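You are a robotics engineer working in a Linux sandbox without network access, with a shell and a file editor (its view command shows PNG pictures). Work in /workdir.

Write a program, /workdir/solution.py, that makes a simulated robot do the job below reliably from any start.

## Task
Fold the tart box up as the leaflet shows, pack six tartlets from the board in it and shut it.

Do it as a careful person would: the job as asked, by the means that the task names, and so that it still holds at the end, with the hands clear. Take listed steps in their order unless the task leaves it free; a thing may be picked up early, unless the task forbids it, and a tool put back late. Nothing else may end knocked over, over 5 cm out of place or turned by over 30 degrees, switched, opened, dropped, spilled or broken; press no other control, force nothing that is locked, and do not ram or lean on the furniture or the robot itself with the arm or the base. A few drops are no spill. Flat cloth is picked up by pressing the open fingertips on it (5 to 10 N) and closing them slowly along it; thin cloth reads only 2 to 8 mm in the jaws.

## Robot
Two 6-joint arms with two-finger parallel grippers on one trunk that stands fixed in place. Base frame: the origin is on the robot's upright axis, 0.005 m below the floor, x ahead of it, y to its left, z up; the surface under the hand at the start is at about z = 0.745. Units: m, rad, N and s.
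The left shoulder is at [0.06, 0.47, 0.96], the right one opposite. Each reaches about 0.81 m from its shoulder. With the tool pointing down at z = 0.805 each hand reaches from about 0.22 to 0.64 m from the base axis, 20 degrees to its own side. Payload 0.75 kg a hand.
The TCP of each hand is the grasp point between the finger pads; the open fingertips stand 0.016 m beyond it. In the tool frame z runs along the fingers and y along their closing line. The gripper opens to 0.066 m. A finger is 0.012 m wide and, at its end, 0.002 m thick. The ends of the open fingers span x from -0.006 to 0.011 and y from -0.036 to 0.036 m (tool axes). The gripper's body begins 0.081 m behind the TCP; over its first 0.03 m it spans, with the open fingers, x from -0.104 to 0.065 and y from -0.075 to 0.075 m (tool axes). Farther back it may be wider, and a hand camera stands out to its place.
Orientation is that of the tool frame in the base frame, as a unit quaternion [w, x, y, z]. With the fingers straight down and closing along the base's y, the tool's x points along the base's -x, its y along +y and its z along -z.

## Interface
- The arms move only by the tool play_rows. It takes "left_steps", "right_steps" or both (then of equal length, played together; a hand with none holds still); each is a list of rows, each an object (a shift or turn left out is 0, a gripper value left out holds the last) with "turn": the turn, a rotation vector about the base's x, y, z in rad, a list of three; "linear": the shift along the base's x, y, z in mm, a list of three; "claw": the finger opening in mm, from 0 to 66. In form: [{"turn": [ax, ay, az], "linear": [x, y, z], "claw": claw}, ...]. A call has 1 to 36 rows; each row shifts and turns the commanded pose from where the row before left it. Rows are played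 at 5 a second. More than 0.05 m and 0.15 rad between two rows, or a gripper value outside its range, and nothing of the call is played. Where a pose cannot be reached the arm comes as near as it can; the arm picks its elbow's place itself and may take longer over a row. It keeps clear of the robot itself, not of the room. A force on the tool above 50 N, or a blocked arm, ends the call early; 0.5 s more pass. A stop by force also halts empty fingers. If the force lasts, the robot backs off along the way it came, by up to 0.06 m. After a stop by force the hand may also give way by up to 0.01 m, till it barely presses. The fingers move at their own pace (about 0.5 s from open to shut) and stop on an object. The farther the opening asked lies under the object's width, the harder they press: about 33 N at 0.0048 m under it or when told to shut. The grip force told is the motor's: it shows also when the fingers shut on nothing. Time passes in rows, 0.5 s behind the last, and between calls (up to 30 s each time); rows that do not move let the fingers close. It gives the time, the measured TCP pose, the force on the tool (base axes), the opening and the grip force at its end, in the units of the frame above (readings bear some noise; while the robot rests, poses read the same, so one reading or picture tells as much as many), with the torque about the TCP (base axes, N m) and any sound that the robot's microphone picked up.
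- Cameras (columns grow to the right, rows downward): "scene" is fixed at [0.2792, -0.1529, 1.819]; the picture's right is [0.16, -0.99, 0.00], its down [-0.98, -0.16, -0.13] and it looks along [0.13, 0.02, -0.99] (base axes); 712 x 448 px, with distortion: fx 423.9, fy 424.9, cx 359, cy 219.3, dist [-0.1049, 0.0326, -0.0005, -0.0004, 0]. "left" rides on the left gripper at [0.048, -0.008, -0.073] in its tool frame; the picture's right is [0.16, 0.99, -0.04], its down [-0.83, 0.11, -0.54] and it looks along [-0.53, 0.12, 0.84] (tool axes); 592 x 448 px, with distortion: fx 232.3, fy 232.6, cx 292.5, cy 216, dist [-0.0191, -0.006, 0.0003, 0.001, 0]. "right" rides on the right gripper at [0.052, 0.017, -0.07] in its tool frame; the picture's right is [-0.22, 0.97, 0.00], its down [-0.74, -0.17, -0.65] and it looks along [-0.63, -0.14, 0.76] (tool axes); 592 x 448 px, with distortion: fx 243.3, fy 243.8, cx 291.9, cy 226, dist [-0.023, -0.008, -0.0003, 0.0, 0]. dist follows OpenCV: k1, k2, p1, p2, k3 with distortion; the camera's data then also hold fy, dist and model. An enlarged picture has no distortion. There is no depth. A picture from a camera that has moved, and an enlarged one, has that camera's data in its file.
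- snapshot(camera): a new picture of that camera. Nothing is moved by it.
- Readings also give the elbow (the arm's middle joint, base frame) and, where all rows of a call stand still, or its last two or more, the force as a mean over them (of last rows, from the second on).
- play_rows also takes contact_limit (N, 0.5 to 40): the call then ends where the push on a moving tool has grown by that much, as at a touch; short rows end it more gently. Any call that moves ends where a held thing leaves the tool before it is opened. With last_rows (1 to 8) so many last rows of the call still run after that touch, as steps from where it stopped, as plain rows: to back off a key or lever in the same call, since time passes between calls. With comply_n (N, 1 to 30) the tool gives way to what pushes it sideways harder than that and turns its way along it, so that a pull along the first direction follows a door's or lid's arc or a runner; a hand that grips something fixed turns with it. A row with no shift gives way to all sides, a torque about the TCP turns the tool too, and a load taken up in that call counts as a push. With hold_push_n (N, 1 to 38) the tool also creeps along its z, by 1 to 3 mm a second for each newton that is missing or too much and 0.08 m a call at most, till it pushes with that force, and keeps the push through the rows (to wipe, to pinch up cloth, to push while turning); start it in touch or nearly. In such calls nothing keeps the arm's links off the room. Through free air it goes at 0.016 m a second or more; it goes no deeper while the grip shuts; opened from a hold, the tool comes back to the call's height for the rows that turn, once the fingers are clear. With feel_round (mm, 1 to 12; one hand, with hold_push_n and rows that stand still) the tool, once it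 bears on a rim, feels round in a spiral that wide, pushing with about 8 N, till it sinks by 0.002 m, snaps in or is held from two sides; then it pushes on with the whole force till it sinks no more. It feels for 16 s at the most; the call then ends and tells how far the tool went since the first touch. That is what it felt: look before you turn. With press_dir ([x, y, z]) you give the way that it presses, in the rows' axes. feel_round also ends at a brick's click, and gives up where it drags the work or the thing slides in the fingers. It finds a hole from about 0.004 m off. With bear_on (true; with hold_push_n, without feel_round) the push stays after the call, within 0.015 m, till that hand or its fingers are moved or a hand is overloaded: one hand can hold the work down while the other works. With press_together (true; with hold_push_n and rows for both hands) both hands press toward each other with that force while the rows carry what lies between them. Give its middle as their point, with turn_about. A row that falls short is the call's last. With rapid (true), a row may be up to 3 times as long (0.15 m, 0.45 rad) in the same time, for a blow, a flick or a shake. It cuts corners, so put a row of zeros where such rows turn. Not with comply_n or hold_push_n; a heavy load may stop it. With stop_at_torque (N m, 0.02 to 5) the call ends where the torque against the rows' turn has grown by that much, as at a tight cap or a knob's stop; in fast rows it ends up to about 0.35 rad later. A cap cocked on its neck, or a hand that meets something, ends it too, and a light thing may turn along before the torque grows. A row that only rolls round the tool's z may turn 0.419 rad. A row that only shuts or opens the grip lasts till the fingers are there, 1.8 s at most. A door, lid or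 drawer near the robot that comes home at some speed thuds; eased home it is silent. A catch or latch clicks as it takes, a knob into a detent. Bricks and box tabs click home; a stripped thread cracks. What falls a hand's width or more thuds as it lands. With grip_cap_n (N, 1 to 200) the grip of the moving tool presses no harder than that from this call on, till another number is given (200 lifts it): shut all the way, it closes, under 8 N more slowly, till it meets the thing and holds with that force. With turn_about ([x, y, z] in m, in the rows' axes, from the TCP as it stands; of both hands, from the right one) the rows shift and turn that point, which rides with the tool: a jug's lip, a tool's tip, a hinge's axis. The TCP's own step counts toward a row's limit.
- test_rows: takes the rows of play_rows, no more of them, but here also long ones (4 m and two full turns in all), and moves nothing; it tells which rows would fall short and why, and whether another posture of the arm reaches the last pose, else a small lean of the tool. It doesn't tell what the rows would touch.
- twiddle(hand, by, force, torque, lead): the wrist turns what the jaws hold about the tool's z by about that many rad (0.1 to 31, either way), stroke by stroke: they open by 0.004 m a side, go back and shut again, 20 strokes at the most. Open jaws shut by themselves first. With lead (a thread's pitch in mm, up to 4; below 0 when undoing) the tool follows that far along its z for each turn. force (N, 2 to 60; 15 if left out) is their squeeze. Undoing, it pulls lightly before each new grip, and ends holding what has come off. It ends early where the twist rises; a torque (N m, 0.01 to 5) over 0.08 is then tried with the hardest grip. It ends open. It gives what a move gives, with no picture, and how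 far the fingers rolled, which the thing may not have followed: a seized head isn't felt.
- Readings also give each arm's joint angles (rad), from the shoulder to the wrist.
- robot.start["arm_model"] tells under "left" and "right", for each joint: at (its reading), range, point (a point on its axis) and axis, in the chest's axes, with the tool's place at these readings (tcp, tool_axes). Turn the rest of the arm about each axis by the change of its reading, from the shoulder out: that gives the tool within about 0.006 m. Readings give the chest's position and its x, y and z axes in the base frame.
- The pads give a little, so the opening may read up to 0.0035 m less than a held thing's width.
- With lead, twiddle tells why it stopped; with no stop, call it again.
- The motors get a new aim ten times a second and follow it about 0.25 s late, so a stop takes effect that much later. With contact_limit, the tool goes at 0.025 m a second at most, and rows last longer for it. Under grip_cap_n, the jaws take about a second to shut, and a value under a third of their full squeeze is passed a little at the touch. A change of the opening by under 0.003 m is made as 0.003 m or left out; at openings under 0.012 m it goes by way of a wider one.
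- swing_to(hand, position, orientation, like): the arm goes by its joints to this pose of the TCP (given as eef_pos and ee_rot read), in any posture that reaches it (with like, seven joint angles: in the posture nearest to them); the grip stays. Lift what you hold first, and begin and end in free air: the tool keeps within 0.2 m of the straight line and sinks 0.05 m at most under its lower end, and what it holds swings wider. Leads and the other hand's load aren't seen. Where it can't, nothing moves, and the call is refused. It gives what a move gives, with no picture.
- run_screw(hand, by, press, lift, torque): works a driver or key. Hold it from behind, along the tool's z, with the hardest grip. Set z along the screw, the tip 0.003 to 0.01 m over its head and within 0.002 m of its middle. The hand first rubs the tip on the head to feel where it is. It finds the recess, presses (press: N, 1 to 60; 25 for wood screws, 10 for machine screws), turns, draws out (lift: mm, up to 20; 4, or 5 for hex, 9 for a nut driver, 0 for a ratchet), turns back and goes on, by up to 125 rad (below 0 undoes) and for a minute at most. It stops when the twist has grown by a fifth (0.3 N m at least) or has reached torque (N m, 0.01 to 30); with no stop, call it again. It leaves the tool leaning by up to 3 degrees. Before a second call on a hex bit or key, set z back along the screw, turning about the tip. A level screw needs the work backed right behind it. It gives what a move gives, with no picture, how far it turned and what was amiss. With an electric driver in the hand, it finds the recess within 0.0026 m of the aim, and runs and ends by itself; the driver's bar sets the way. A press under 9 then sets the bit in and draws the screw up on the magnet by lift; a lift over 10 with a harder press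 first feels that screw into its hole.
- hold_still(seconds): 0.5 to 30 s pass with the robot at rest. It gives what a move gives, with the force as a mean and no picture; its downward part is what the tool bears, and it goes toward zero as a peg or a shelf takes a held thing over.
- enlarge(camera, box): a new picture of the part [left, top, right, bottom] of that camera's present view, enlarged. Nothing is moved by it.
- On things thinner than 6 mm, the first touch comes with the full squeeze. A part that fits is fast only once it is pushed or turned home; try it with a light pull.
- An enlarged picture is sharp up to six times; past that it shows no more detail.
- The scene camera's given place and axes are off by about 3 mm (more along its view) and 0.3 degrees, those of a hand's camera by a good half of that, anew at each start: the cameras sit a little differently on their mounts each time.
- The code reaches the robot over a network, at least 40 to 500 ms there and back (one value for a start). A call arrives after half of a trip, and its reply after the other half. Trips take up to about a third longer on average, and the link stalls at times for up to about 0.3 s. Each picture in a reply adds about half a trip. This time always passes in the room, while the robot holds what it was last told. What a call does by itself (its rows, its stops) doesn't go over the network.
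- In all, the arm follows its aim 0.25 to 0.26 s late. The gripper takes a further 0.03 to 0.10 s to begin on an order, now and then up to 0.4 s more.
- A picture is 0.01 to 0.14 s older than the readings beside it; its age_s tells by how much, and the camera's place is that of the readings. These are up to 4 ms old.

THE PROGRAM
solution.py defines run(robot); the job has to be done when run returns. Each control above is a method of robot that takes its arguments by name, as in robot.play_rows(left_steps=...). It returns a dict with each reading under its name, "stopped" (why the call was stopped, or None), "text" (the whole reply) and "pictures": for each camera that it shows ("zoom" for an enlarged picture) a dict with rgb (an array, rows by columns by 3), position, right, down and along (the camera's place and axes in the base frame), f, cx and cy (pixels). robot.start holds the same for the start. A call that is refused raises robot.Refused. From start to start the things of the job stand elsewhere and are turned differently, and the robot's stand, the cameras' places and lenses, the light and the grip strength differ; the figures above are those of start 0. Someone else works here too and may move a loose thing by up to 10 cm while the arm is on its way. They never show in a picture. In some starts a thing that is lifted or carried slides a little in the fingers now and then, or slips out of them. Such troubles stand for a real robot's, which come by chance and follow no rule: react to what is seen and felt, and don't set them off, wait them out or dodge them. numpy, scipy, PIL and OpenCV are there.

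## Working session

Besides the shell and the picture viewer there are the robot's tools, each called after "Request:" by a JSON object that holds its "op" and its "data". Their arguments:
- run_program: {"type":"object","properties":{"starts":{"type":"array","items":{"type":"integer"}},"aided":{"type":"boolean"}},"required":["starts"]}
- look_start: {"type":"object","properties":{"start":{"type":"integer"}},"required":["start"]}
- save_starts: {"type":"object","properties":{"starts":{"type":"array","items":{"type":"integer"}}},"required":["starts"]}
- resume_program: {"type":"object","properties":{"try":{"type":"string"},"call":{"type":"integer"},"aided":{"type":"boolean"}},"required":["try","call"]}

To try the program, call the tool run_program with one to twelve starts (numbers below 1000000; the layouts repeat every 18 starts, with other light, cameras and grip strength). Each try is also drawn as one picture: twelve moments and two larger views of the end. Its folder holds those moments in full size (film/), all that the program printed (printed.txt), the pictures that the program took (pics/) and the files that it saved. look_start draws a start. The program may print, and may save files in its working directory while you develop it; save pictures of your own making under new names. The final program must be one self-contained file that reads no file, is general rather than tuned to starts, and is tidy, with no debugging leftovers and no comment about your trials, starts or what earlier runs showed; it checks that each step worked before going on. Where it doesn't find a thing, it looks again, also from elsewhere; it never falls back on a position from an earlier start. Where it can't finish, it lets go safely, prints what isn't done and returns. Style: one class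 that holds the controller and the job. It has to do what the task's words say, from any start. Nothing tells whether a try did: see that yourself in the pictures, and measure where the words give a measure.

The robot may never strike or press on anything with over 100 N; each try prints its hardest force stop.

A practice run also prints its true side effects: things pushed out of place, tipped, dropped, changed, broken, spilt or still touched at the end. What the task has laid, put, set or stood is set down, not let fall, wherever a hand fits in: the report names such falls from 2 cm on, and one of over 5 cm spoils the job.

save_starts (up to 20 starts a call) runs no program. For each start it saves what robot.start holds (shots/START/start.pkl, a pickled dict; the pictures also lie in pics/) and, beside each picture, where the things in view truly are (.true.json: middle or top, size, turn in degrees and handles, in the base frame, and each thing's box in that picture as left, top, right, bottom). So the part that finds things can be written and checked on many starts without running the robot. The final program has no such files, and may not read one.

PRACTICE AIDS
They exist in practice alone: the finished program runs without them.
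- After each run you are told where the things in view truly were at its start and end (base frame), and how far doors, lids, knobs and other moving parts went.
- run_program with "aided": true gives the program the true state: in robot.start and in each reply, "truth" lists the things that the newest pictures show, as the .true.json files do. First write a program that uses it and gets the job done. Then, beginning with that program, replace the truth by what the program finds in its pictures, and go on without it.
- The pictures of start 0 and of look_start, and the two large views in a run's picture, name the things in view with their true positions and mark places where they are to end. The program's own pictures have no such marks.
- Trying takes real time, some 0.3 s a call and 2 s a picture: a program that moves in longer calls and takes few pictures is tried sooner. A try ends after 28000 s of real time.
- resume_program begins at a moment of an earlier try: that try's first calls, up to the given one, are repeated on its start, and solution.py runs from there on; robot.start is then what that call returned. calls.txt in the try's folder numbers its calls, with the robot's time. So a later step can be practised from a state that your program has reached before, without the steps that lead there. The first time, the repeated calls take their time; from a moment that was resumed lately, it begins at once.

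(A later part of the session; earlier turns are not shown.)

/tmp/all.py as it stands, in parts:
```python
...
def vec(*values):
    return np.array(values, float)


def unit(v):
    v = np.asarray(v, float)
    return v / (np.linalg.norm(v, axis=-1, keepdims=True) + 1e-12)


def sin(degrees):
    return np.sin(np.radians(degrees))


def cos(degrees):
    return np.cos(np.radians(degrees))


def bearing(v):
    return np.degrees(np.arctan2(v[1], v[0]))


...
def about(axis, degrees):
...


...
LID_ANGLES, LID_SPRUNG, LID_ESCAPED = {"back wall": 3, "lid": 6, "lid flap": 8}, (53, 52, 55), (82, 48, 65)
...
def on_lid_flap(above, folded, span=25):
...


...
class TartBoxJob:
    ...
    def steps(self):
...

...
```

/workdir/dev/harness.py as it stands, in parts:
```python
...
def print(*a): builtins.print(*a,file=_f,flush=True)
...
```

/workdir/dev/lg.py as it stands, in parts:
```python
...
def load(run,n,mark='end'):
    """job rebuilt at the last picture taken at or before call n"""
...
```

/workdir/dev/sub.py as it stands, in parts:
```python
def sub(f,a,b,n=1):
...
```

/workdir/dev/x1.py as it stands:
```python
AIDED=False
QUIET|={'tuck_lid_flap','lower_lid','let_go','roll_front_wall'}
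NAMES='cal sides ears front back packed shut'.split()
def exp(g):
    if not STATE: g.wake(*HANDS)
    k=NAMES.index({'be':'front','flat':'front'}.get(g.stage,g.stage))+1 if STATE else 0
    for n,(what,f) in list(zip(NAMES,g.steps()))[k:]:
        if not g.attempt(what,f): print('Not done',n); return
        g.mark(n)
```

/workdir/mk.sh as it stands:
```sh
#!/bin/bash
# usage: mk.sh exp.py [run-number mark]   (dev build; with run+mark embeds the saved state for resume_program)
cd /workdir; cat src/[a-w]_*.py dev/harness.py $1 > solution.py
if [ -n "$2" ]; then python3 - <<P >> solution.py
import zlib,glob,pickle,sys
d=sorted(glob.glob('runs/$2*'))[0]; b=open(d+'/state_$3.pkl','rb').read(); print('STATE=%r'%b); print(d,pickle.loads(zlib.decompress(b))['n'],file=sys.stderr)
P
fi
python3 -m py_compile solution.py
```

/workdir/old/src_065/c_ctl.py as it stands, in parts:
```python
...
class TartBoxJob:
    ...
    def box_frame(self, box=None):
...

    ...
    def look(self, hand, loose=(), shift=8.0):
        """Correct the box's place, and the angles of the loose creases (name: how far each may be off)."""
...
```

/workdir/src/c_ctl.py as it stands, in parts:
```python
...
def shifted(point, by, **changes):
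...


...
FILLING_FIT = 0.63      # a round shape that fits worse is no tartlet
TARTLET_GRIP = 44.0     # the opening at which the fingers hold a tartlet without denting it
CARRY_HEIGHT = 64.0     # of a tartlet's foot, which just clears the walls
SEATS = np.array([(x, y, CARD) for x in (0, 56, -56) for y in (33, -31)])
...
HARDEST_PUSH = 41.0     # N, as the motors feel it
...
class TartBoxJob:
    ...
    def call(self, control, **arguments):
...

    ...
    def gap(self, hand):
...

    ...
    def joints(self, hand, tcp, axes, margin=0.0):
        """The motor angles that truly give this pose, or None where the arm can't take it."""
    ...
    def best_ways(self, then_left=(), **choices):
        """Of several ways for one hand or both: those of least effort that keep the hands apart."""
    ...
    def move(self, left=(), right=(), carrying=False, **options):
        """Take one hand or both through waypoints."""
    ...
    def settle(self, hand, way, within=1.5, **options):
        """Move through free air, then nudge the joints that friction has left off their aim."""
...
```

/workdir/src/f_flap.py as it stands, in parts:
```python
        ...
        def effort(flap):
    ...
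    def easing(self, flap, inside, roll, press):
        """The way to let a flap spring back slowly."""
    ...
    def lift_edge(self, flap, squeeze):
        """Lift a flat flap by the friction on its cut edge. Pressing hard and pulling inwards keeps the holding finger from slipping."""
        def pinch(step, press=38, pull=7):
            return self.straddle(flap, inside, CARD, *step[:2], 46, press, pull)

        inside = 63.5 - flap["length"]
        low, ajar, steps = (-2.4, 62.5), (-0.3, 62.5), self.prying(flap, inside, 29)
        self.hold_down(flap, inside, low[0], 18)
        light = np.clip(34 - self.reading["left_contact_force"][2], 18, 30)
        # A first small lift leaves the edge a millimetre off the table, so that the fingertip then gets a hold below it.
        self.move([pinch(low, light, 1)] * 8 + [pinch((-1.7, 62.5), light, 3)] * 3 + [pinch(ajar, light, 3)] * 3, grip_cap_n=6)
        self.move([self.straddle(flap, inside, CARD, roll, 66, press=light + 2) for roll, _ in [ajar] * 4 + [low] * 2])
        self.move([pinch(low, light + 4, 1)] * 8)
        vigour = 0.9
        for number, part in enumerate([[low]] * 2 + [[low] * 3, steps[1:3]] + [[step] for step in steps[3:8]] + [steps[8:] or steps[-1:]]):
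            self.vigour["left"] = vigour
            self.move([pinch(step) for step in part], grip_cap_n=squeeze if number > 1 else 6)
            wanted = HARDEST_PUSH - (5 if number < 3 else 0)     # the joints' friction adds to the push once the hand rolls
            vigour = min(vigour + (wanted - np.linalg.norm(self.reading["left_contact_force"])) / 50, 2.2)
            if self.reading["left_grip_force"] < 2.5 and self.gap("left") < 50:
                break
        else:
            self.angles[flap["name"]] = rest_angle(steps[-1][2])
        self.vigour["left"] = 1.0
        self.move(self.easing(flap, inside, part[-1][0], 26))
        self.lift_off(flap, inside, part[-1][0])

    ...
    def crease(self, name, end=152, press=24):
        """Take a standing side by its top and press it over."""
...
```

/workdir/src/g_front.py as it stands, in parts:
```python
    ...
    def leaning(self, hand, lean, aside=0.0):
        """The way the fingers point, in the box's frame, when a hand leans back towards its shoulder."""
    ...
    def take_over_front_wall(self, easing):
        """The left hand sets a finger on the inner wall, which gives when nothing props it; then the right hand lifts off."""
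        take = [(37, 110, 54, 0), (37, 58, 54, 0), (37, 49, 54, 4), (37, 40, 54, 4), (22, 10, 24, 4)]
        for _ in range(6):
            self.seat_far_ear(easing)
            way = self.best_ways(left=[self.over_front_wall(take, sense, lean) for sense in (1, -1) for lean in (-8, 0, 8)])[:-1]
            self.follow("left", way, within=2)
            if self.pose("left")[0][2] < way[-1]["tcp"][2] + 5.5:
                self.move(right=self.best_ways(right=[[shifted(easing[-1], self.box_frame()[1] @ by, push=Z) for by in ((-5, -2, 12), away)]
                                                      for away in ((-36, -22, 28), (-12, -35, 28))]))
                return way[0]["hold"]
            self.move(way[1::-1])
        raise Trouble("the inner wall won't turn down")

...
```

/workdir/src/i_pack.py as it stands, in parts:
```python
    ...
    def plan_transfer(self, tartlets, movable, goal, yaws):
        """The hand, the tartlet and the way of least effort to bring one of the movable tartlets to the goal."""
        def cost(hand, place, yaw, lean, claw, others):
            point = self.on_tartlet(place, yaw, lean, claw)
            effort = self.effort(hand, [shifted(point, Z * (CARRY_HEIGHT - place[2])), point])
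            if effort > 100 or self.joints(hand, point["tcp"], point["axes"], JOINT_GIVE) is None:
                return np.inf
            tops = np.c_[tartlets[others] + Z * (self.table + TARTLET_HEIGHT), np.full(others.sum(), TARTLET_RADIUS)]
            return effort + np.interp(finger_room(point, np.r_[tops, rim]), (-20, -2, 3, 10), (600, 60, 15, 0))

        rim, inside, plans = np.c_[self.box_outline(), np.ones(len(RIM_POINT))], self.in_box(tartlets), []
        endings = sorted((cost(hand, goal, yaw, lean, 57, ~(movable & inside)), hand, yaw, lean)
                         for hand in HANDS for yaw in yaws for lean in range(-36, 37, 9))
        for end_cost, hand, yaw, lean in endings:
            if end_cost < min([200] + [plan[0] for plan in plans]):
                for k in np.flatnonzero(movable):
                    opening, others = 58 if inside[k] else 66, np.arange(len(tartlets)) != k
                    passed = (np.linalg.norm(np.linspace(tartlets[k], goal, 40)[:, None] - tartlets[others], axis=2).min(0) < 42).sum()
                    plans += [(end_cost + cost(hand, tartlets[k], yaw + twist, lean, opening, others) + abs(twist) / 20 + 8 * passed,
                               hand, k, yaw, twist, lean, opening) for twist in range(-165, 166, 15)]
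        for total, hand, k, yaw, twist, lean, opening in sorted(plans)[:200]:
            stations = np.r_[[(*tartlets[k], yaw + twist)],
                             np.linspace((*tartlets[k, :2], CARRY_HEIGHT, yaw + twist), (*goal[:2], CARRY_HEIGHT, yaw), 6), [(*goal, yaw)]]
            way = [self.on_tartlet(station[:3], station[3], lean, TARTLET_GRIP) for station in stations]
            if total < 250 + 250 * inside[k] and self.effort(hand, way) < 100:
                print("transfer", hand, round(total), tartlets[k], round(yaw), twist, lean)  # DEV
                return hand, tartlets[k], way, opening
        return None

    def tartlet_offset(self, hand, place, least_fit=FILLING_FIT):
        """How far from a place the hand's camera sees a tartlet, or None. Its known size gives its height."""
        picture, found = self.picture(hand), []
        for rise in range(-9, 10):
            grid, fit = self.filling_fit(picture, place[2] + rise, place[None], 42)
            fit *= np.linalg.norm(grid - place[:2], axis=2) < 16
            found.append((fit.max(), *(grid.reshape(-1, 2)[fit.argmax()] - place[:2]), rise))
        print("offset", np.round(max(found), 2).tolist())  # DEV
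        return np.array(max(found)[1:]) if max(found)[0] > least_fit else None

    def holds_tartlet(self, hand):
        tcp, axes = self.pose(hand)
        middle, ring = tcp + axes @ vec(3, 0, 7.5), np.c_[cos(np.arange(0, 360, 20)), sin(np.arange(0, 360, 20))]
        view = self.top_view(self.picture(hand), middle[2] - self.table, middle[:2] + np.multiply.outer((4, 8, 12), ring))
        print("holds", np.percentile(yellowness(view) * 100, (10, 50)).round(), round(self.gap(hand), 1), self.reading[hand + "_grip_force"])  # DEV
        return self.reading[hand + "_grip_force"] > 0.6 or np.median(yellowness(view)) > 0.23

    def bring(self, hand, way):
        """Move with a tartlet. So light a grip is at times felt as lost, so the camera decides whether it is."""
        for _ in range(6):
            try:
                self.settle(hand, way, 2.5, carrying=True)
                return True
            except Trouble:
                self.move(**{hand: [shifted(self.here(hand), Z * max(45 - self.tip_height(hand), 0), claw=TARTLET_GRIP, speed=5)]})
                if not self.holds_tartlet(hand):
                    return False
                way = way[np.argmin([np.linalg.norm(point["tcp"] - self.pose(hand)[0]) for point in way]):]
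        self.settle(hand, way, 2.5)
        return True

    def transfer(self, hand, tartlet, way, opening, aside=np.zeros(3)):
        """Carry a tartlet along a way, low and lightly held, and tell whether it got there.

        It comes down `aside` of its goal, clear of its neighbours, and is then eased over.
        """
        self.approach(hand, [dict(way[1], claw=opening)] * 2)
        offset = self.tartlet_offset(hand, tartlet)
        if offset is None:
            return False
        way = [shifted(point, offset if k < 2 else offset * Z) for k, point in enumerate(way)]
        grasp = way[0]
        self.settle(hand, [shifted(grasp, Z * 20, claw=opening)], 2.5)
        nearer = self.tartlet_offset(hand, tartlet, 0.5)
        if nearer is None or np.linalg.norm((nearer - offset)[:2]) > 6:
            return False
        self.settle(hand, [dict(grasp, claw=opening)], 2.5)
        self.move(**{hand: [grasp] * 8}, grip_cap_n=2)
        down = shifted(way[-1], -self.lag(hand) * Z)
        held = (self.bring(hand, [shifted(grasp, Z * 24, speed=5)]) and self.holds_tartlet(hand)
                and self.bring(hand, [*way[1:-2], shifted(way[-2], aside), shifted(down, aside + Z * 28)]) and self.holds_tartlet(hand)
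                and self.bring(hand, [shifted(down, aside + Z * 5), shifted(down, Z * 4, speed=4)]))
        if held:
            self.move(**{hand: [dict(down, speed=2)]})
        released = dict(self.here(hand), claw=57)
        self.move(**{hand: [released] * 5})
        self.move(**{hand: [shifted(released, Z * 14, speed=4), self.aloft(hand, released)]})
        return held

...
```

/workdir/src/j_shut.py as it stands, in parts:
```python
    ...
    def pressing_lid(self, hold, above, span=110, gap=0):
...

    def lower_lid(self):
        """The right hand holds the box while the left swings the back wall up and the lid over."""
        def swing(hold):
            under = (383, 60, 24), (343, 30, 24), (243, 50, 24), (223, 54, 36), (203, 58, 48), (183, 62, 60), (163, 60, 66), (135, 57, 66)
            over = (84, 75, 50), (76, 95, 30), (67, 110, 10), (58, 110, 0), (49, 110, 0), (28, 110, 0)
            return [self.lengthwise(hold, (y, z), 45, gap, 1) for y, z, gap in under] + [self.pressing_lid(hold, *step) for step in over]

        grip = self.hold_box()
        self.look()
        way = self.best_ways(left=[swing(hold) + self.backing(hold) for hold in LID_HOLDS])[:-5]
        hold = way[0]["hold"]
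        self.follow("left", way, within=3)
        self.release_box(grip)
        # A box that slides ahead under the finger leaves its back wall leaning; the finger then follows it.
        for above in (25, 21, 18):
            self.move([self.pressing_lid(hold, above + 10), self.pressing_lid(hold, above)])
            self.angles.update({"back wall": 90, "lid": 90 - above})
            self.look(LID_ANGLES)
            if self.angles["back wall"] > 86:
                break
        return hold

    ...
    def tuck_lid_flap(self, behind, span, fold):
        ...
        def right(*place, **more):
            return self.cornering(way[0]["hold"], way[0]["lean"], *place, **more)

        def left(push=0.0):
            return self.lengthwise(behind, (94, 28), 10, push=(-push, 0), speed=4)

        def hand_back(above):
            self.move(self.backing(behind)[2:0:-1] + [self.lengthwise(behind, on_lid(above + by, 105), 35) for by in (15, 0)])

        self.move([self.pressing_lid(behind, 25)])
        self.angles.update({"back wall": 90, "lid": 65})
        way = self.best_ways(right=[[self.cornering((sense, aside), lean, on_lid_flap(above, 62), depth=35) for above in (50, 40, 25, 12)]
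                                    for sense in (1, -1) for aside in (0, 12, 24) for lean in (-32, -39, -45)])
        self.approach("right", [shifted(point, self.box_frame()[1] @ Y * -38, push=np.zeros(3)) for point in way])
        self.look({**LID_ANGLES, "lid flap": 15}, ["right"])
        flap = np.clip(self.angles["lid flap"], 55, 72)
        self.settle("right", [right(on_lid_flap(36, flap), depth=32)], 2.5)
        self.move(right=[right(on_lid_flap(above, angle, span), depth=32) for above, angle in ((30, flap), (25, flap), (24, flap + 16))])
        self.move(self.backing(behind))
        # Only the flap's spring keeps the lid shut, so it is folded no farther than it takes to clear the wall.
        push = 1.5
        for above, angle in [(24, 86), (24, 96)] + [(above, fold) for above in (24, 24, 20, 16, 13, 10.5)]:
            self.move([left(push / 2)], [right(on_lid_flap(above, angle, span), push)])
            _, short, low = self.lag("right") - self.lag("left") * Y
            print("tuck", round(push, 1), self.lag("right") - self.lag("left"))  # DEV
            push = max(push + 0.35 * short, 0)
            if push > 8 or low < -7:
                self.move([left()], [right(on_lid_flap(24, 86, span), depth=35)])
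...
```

```bash
cd /workdir && cat > /tmp/e.py <<'E'
exec(open('dev/sub.py').read())
sub('src/g_front.py','''                self.move(right=self.best_ways(right=[[shifted(easing[-1], self.box_frame()[1] @ by, push=Z) for by in ((-5, -2, 12), away)]
                                                      for away in ((-36, -22, 28), (-12, -35, 28))]))
''','''                self.move(right=self.best_ways(right=[lifting(away, upright) for away in ((-36, -22, 28), (-12, -35, 28)) for upright in (0, 3, 6)]))
''')
sub('src/g_front.py','''        take = [(37, 110, 54, 0),''','''        def lifting(away, upright):
            axes = easing[-1]["axes"]
            axes = about(unit(np.cross(Z, axes[:, 2])), upright) @ axes
            return [shifted(easing[-1], self.box_frame()[1] @ by, push=Z, axes=axes) for by in ((-5, -2, 12), away)]

        take = [(37, 110, 54, 0),''')
sub('src/f_flap.py','''        for number, part in enumerate([[low]] * 2 + [[low] * 3, steps[1:3]] + [[step] for step in steps[3:8]] + [steps[8:] or steps[-1:]]):
''','''        rolling = [steps[1:3]] + [[step] for step in steps[3:8]] + [steps[k:k + 3] for k in range(8, len(steps), 3)]
        for number, part in enumerate([[low], [low], [low] * 3] + rolling):
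''')
sub('src/f_flap.py','''            wanted = HARDEST_PUSH - (5 if number < 3 else 0)     # the joints' friction adds to the push once the hand rolls
''','''            wanted = HARDEST_PUSH - np.interp(number, (2, 3, 7, 8), (5, 0, 0, 3))     # the joints' friction adds to the push as the hand rolls
''')
# lid
sub('src/j_shut.py','''    def lower_lid(self):''','''    def lid_under_finger(self):
        """How many degrees from shut the left fingertip holds the lid, and how far from its crease."""
        (origin, axes), (tcp, tool), wall = self.box_frame(), self.wanted["left"], self.angles["back wall"]
        _, y, z = (tcp + tool @ vec(3, 0, 16) - origin) @ axes - vec(0, 88.3 + 47.8 * cos(wall), 3.3 + 47.8 * sin(wall))
        return bearing((-y, z)), np.hypot(y, z)

    def lower_lid(self):''')
sub('src/j_shut.py','''        # A box that slides ahead under the finger leaves its back wall leaning; the finger then follows it.
        for above in (25, 21, 18):
            self.move([self.pressing_lid(hold, above + 10), self.pressing_lid(hold, above)])
''','''        self.angles["back wall"] = 90
        # A box that slides ahead leaves its back wall leaning. The finger then presses lower, but on the same spot, or it would drag the box.
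        for above in (25, 21, 18):
            self.move([self.pressing_lid(hold, above, self.lid_under_finger()[1])] * 2)
''')
sub('src/j_shut.py','''        self.move([self.pressing_lid(behind, 25)])
        self.angles.update({"back wall": 90, "lid": 65})
''','''        self.angles["back wall"] = 90
        self.angles["lid"] = 90 - self.lid_under_finger()[0]
        self.look({"lid": 6, "lid flap": 8})
''')
sub('src/j_shut.py','''        self.look({**LID_ANGLES, "lid flap": 15}, ["right"])
        flap = np.clip(self.angles["lid flap"], 55, 72)
        self.settle("right", [right(on_lid_flap(36, flap), depth=32)], 2.5)
        self.move(right=[right(on_lid_flap(above, angle, span), depth=32) for above, angle in ((30, flap), (25, flap), (24, flap + 16))])
''','''        self.look({**LID_ANGLES, "lid flap": 15}, ["right"])
        flap, ajar = np.clip(self.angles["lid flap"], 55, 72), self.lid_under_finger()[0]
        print("ajar", self.lid_under_finger())  # DEV
        self.settle("right", [right(on_lid_flap(ajar + 11, flap), depth=32)], 2.5)
        self.move(right=[right(on_lid_flap(ajar + higher, flap + farther, span), depth=32) for higher, farther in ((4.5, 0), (-0.5, 0), (-1.5, 16))])
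''')
# tartlets
sub('src/c_ctl.py','''TARTLET_GRIP = 44.0     # the opening at which the fingers hold a tartlet without denting it
''','''TARTLET_GRIPS = (44.0, 40.5, 37.0)      # the openings at which the fingers hold a firm, a soft and a very soft tartlet
''')
sub('src/i_pack.py','lean, TARTLET_GRIP) for','lean, opening) for')
sub('src/i_pack.py','claw=TARTLET_GRIP, speed=5','claw=way[0]["claw"], speed=5')
sub('src/i_pack.py','return hand, tartlets[k], way, opening','return hand, tartlets[k], way')
sub('src/i_pack.py','''    def holds_tartlet(self''','''    def grip_tartlet(self, hand, grasp):
        """Close on a tartlet just so far that it is held, which leaves no dent. Returns that opening."""
        for claw in TARTLET_GRIPS:
            self.move(**{hand: [dict(grasp, claw=claw)] * 8}, grip_cap_n=2)
            force = np.mean([self.reading[hand + "_grip_force"], self.call("hold_still", seconds=0.5)[hand + "_grip_force"]])
            print("grip", claw, round(self.gap(hand), 1), round(force, 2))  # DEV
            if force > 1.3 or self.gap(hand) > claw + 1.5:
                break
        return claw

    def holds_tartlet(self''')
sub('src/i_pack.py','def transfer(self, hand, tartlet, way, opening, aside','def transfer(self, hand, tartlet, way, aside')
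sub('src/i_pack.py','[dict(way[1], claw=opening)] * 2','[way[1]] * 2')
sub('src/i_pack.py','[shifted(grasp, Z * 20, claw=opening)]','[shifted(grasp, Z * 20)]')
sub('src/i_pack.py','''        self.settle(hand, [dict(grasp, claw=opening)], 2.5)
        self.move(**{hand: [grasp] * 8}, grip_cap_n=2)
''','''        self.settle(hand, [grasp], 2.5)
        claw = self.grip_tartlet(hand, grasp)
        way = [dict(point, claw=claw) for point in way]
''')
sub('src/i_pack.py','[shifted(grasp, Z * 24, speed=5)]','[shifted(way[0], Z * 24, speed=5)]')
sub('src/i_pack.py','for rise in range(-9, 10):','for rise in range(-4, 10):')
E
python3 /tmp/e.py && grep -h '^offset' runs/15*/out.txt runs/138*/out.txt | grep -v 312 | awk '{print $NF}' | sort | uniq -c | sort -k2 -n | tr '\n' ' '; ./mk.sh dev/x1.py && cat > /tmp/t.py <<'E'
exec(open('dev/lg.py').read()); g,L=load('154_start315',189,'ears')
tcp,axes=g.wanted['right']; print(g.joints('right',tcp,axes).round(2))
for away in ((-36, -22, 28), (-12, -35, 28)):
  for up in (0,3,6):
    a=about(unit(np.cross(Z, axes[:, 2])), up) @ axes
    w=[dict(tcp=tcp+g.box_frame()[1]@by,axes=a,push=Z) for by in ((-5,-2,12),away)]
    print(away,up,round(g.effort('right',w)),[None if (q:=g.joints('right',p['tcp'],a,-1)) is None else np.round(q[[2,4]],2).tolist() for p in w])
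E
python3 /tmp/t.py; sed -n '/== mark back/,$p' runs/154_start312/out.txt | cut -c1-170 | sed -n '70,135p' | grep -v 'left the tool'
```

```text
      2 -9.0]       2 -8.0]       3 -7.0]       6 -6.0]       9 -4.0]      32 -3.0]      54 -2.0]      62 -1.0]      47 0.0]      37 1.0]      11 2.0]       3 3.0]       2 4.0]       2 9.0] [1.13 1.06 0.91 0.71 0.29 0.19]
(-36, -22, 28) 0 20000 [[0.95, 0.29], [1.21, 0.2]]
(-36, -22, 28) 3 52 [[0.89, 0.37], [1.17, 0.26]]
(-36, -22, 28) 6 51 [[0.83, 0.46], [1.12, 0.34]]
(-12, -35, 28) 0 20000 [[0.95, 0.29], [1.19, 0.24]]
(-12, -35, 28) 3 52 [[0.89, 0.37], [1.15, 0.3]]
(-12, -35, 28) 6 51 [[0.83, 0.46], [1.1, 0.37]]
transfer left 58 [415.7 192.    3.2] 7 -15 0
offset [0.85, 1.0, -2.0, -6.0]
offset [0.85, 1.0, -2.0, -8.0]
holds [15. 38.] 44.5 0.1
holds [12. 38.] 44.5 0.2
674 look (2 2 0) bw~21 359/41 l=-2 bw=24 rbe=82
transfer left 53 [413.7 201.1   3.2] 7 0 0
offset [0.85, 1.0, -3.0, -6.0]
offset [0.85, 1.0, 3.0, -7.0]
holds [28. 43.] 44.5 0.0
holds [11. 12.] 44.5 0.1
697 look (5 8 4) bw~20 356/39 bw=23
transfer left 59 [416.7 209.1   3.2] 11 30 0
offset [0.85, 1.0, -4.0, -4.0]
offset [0.85, 2.0, -4.0, -8.0]
holds [39. 44.] 44.9 0.0
holds [12. 26.] 44.9 0.0
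731 look (12 3 0) bw~14 331/48 bw=18 rbe=80
transfer left 28 [425.8 223.2   3.2] 11 0 0
offset [0.84, 1.0, -2.0, -6.0]
offset [0.85, 3.0, -3.0, -7.0]
  !! ['stopped in row 2 (left hand): the force on the tool passed its limit at 57 N (the readings are from after the stop); the commanded pose is now the measured one']
Trouble packing the tartlets: stopped in row 2 (left hand): the force on the tool passed its limit at 57 N (the readings are from after the stop); the commanded pose is n
748 look (2 -1 -0) bw~-3 316/50 bw=5 rs=92 rbe=81
transfer left 26 [427.8 223.2   3.2] 10 0 0
offset [0.85, 1.0, -3.0, -6.0]
offset [0.85, 3.0, -7.0, -6.0]
  !! ['stopped in row 3 (left hand): the force on the tool passed its limit at 66 N (the readings are from after the stop); the commanded pose is now the measured one']
Trouble packing the tartlets: stopped in row 3 (left hand): the force on the tool passed its limit at 66 N (the readings are from after the stop); the commanded pose is n
766 look (1 -0 -0) bw~-1 326/59 bw=6 rbe=91
transfer left 52 [430.9 217.2   3.2] 10 0 0
offset [0.85, 1.0, -3.0, -6.0]
offset [0.85, 4.0, -6.0, -7.0]
  !! ['stopped in row 3 (left hand): the force on the tool passed its limit at 59 N (the readings are from after the stop); the commanded pose is now the measured one']
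Trouble packing the tartlets: stopped in row 3 (left hand): the force on the tool passed its limit at 59 N (the readings are from after the stop); the commanded pose is n
Not done packed
== mark end 783 t=1646
```

```bash
cd /workdir; ./mk.sh dev/x1.py; python3 -m pyflakes solution.py | head -5
```

```text
python3.13: No module named pyflakes
```

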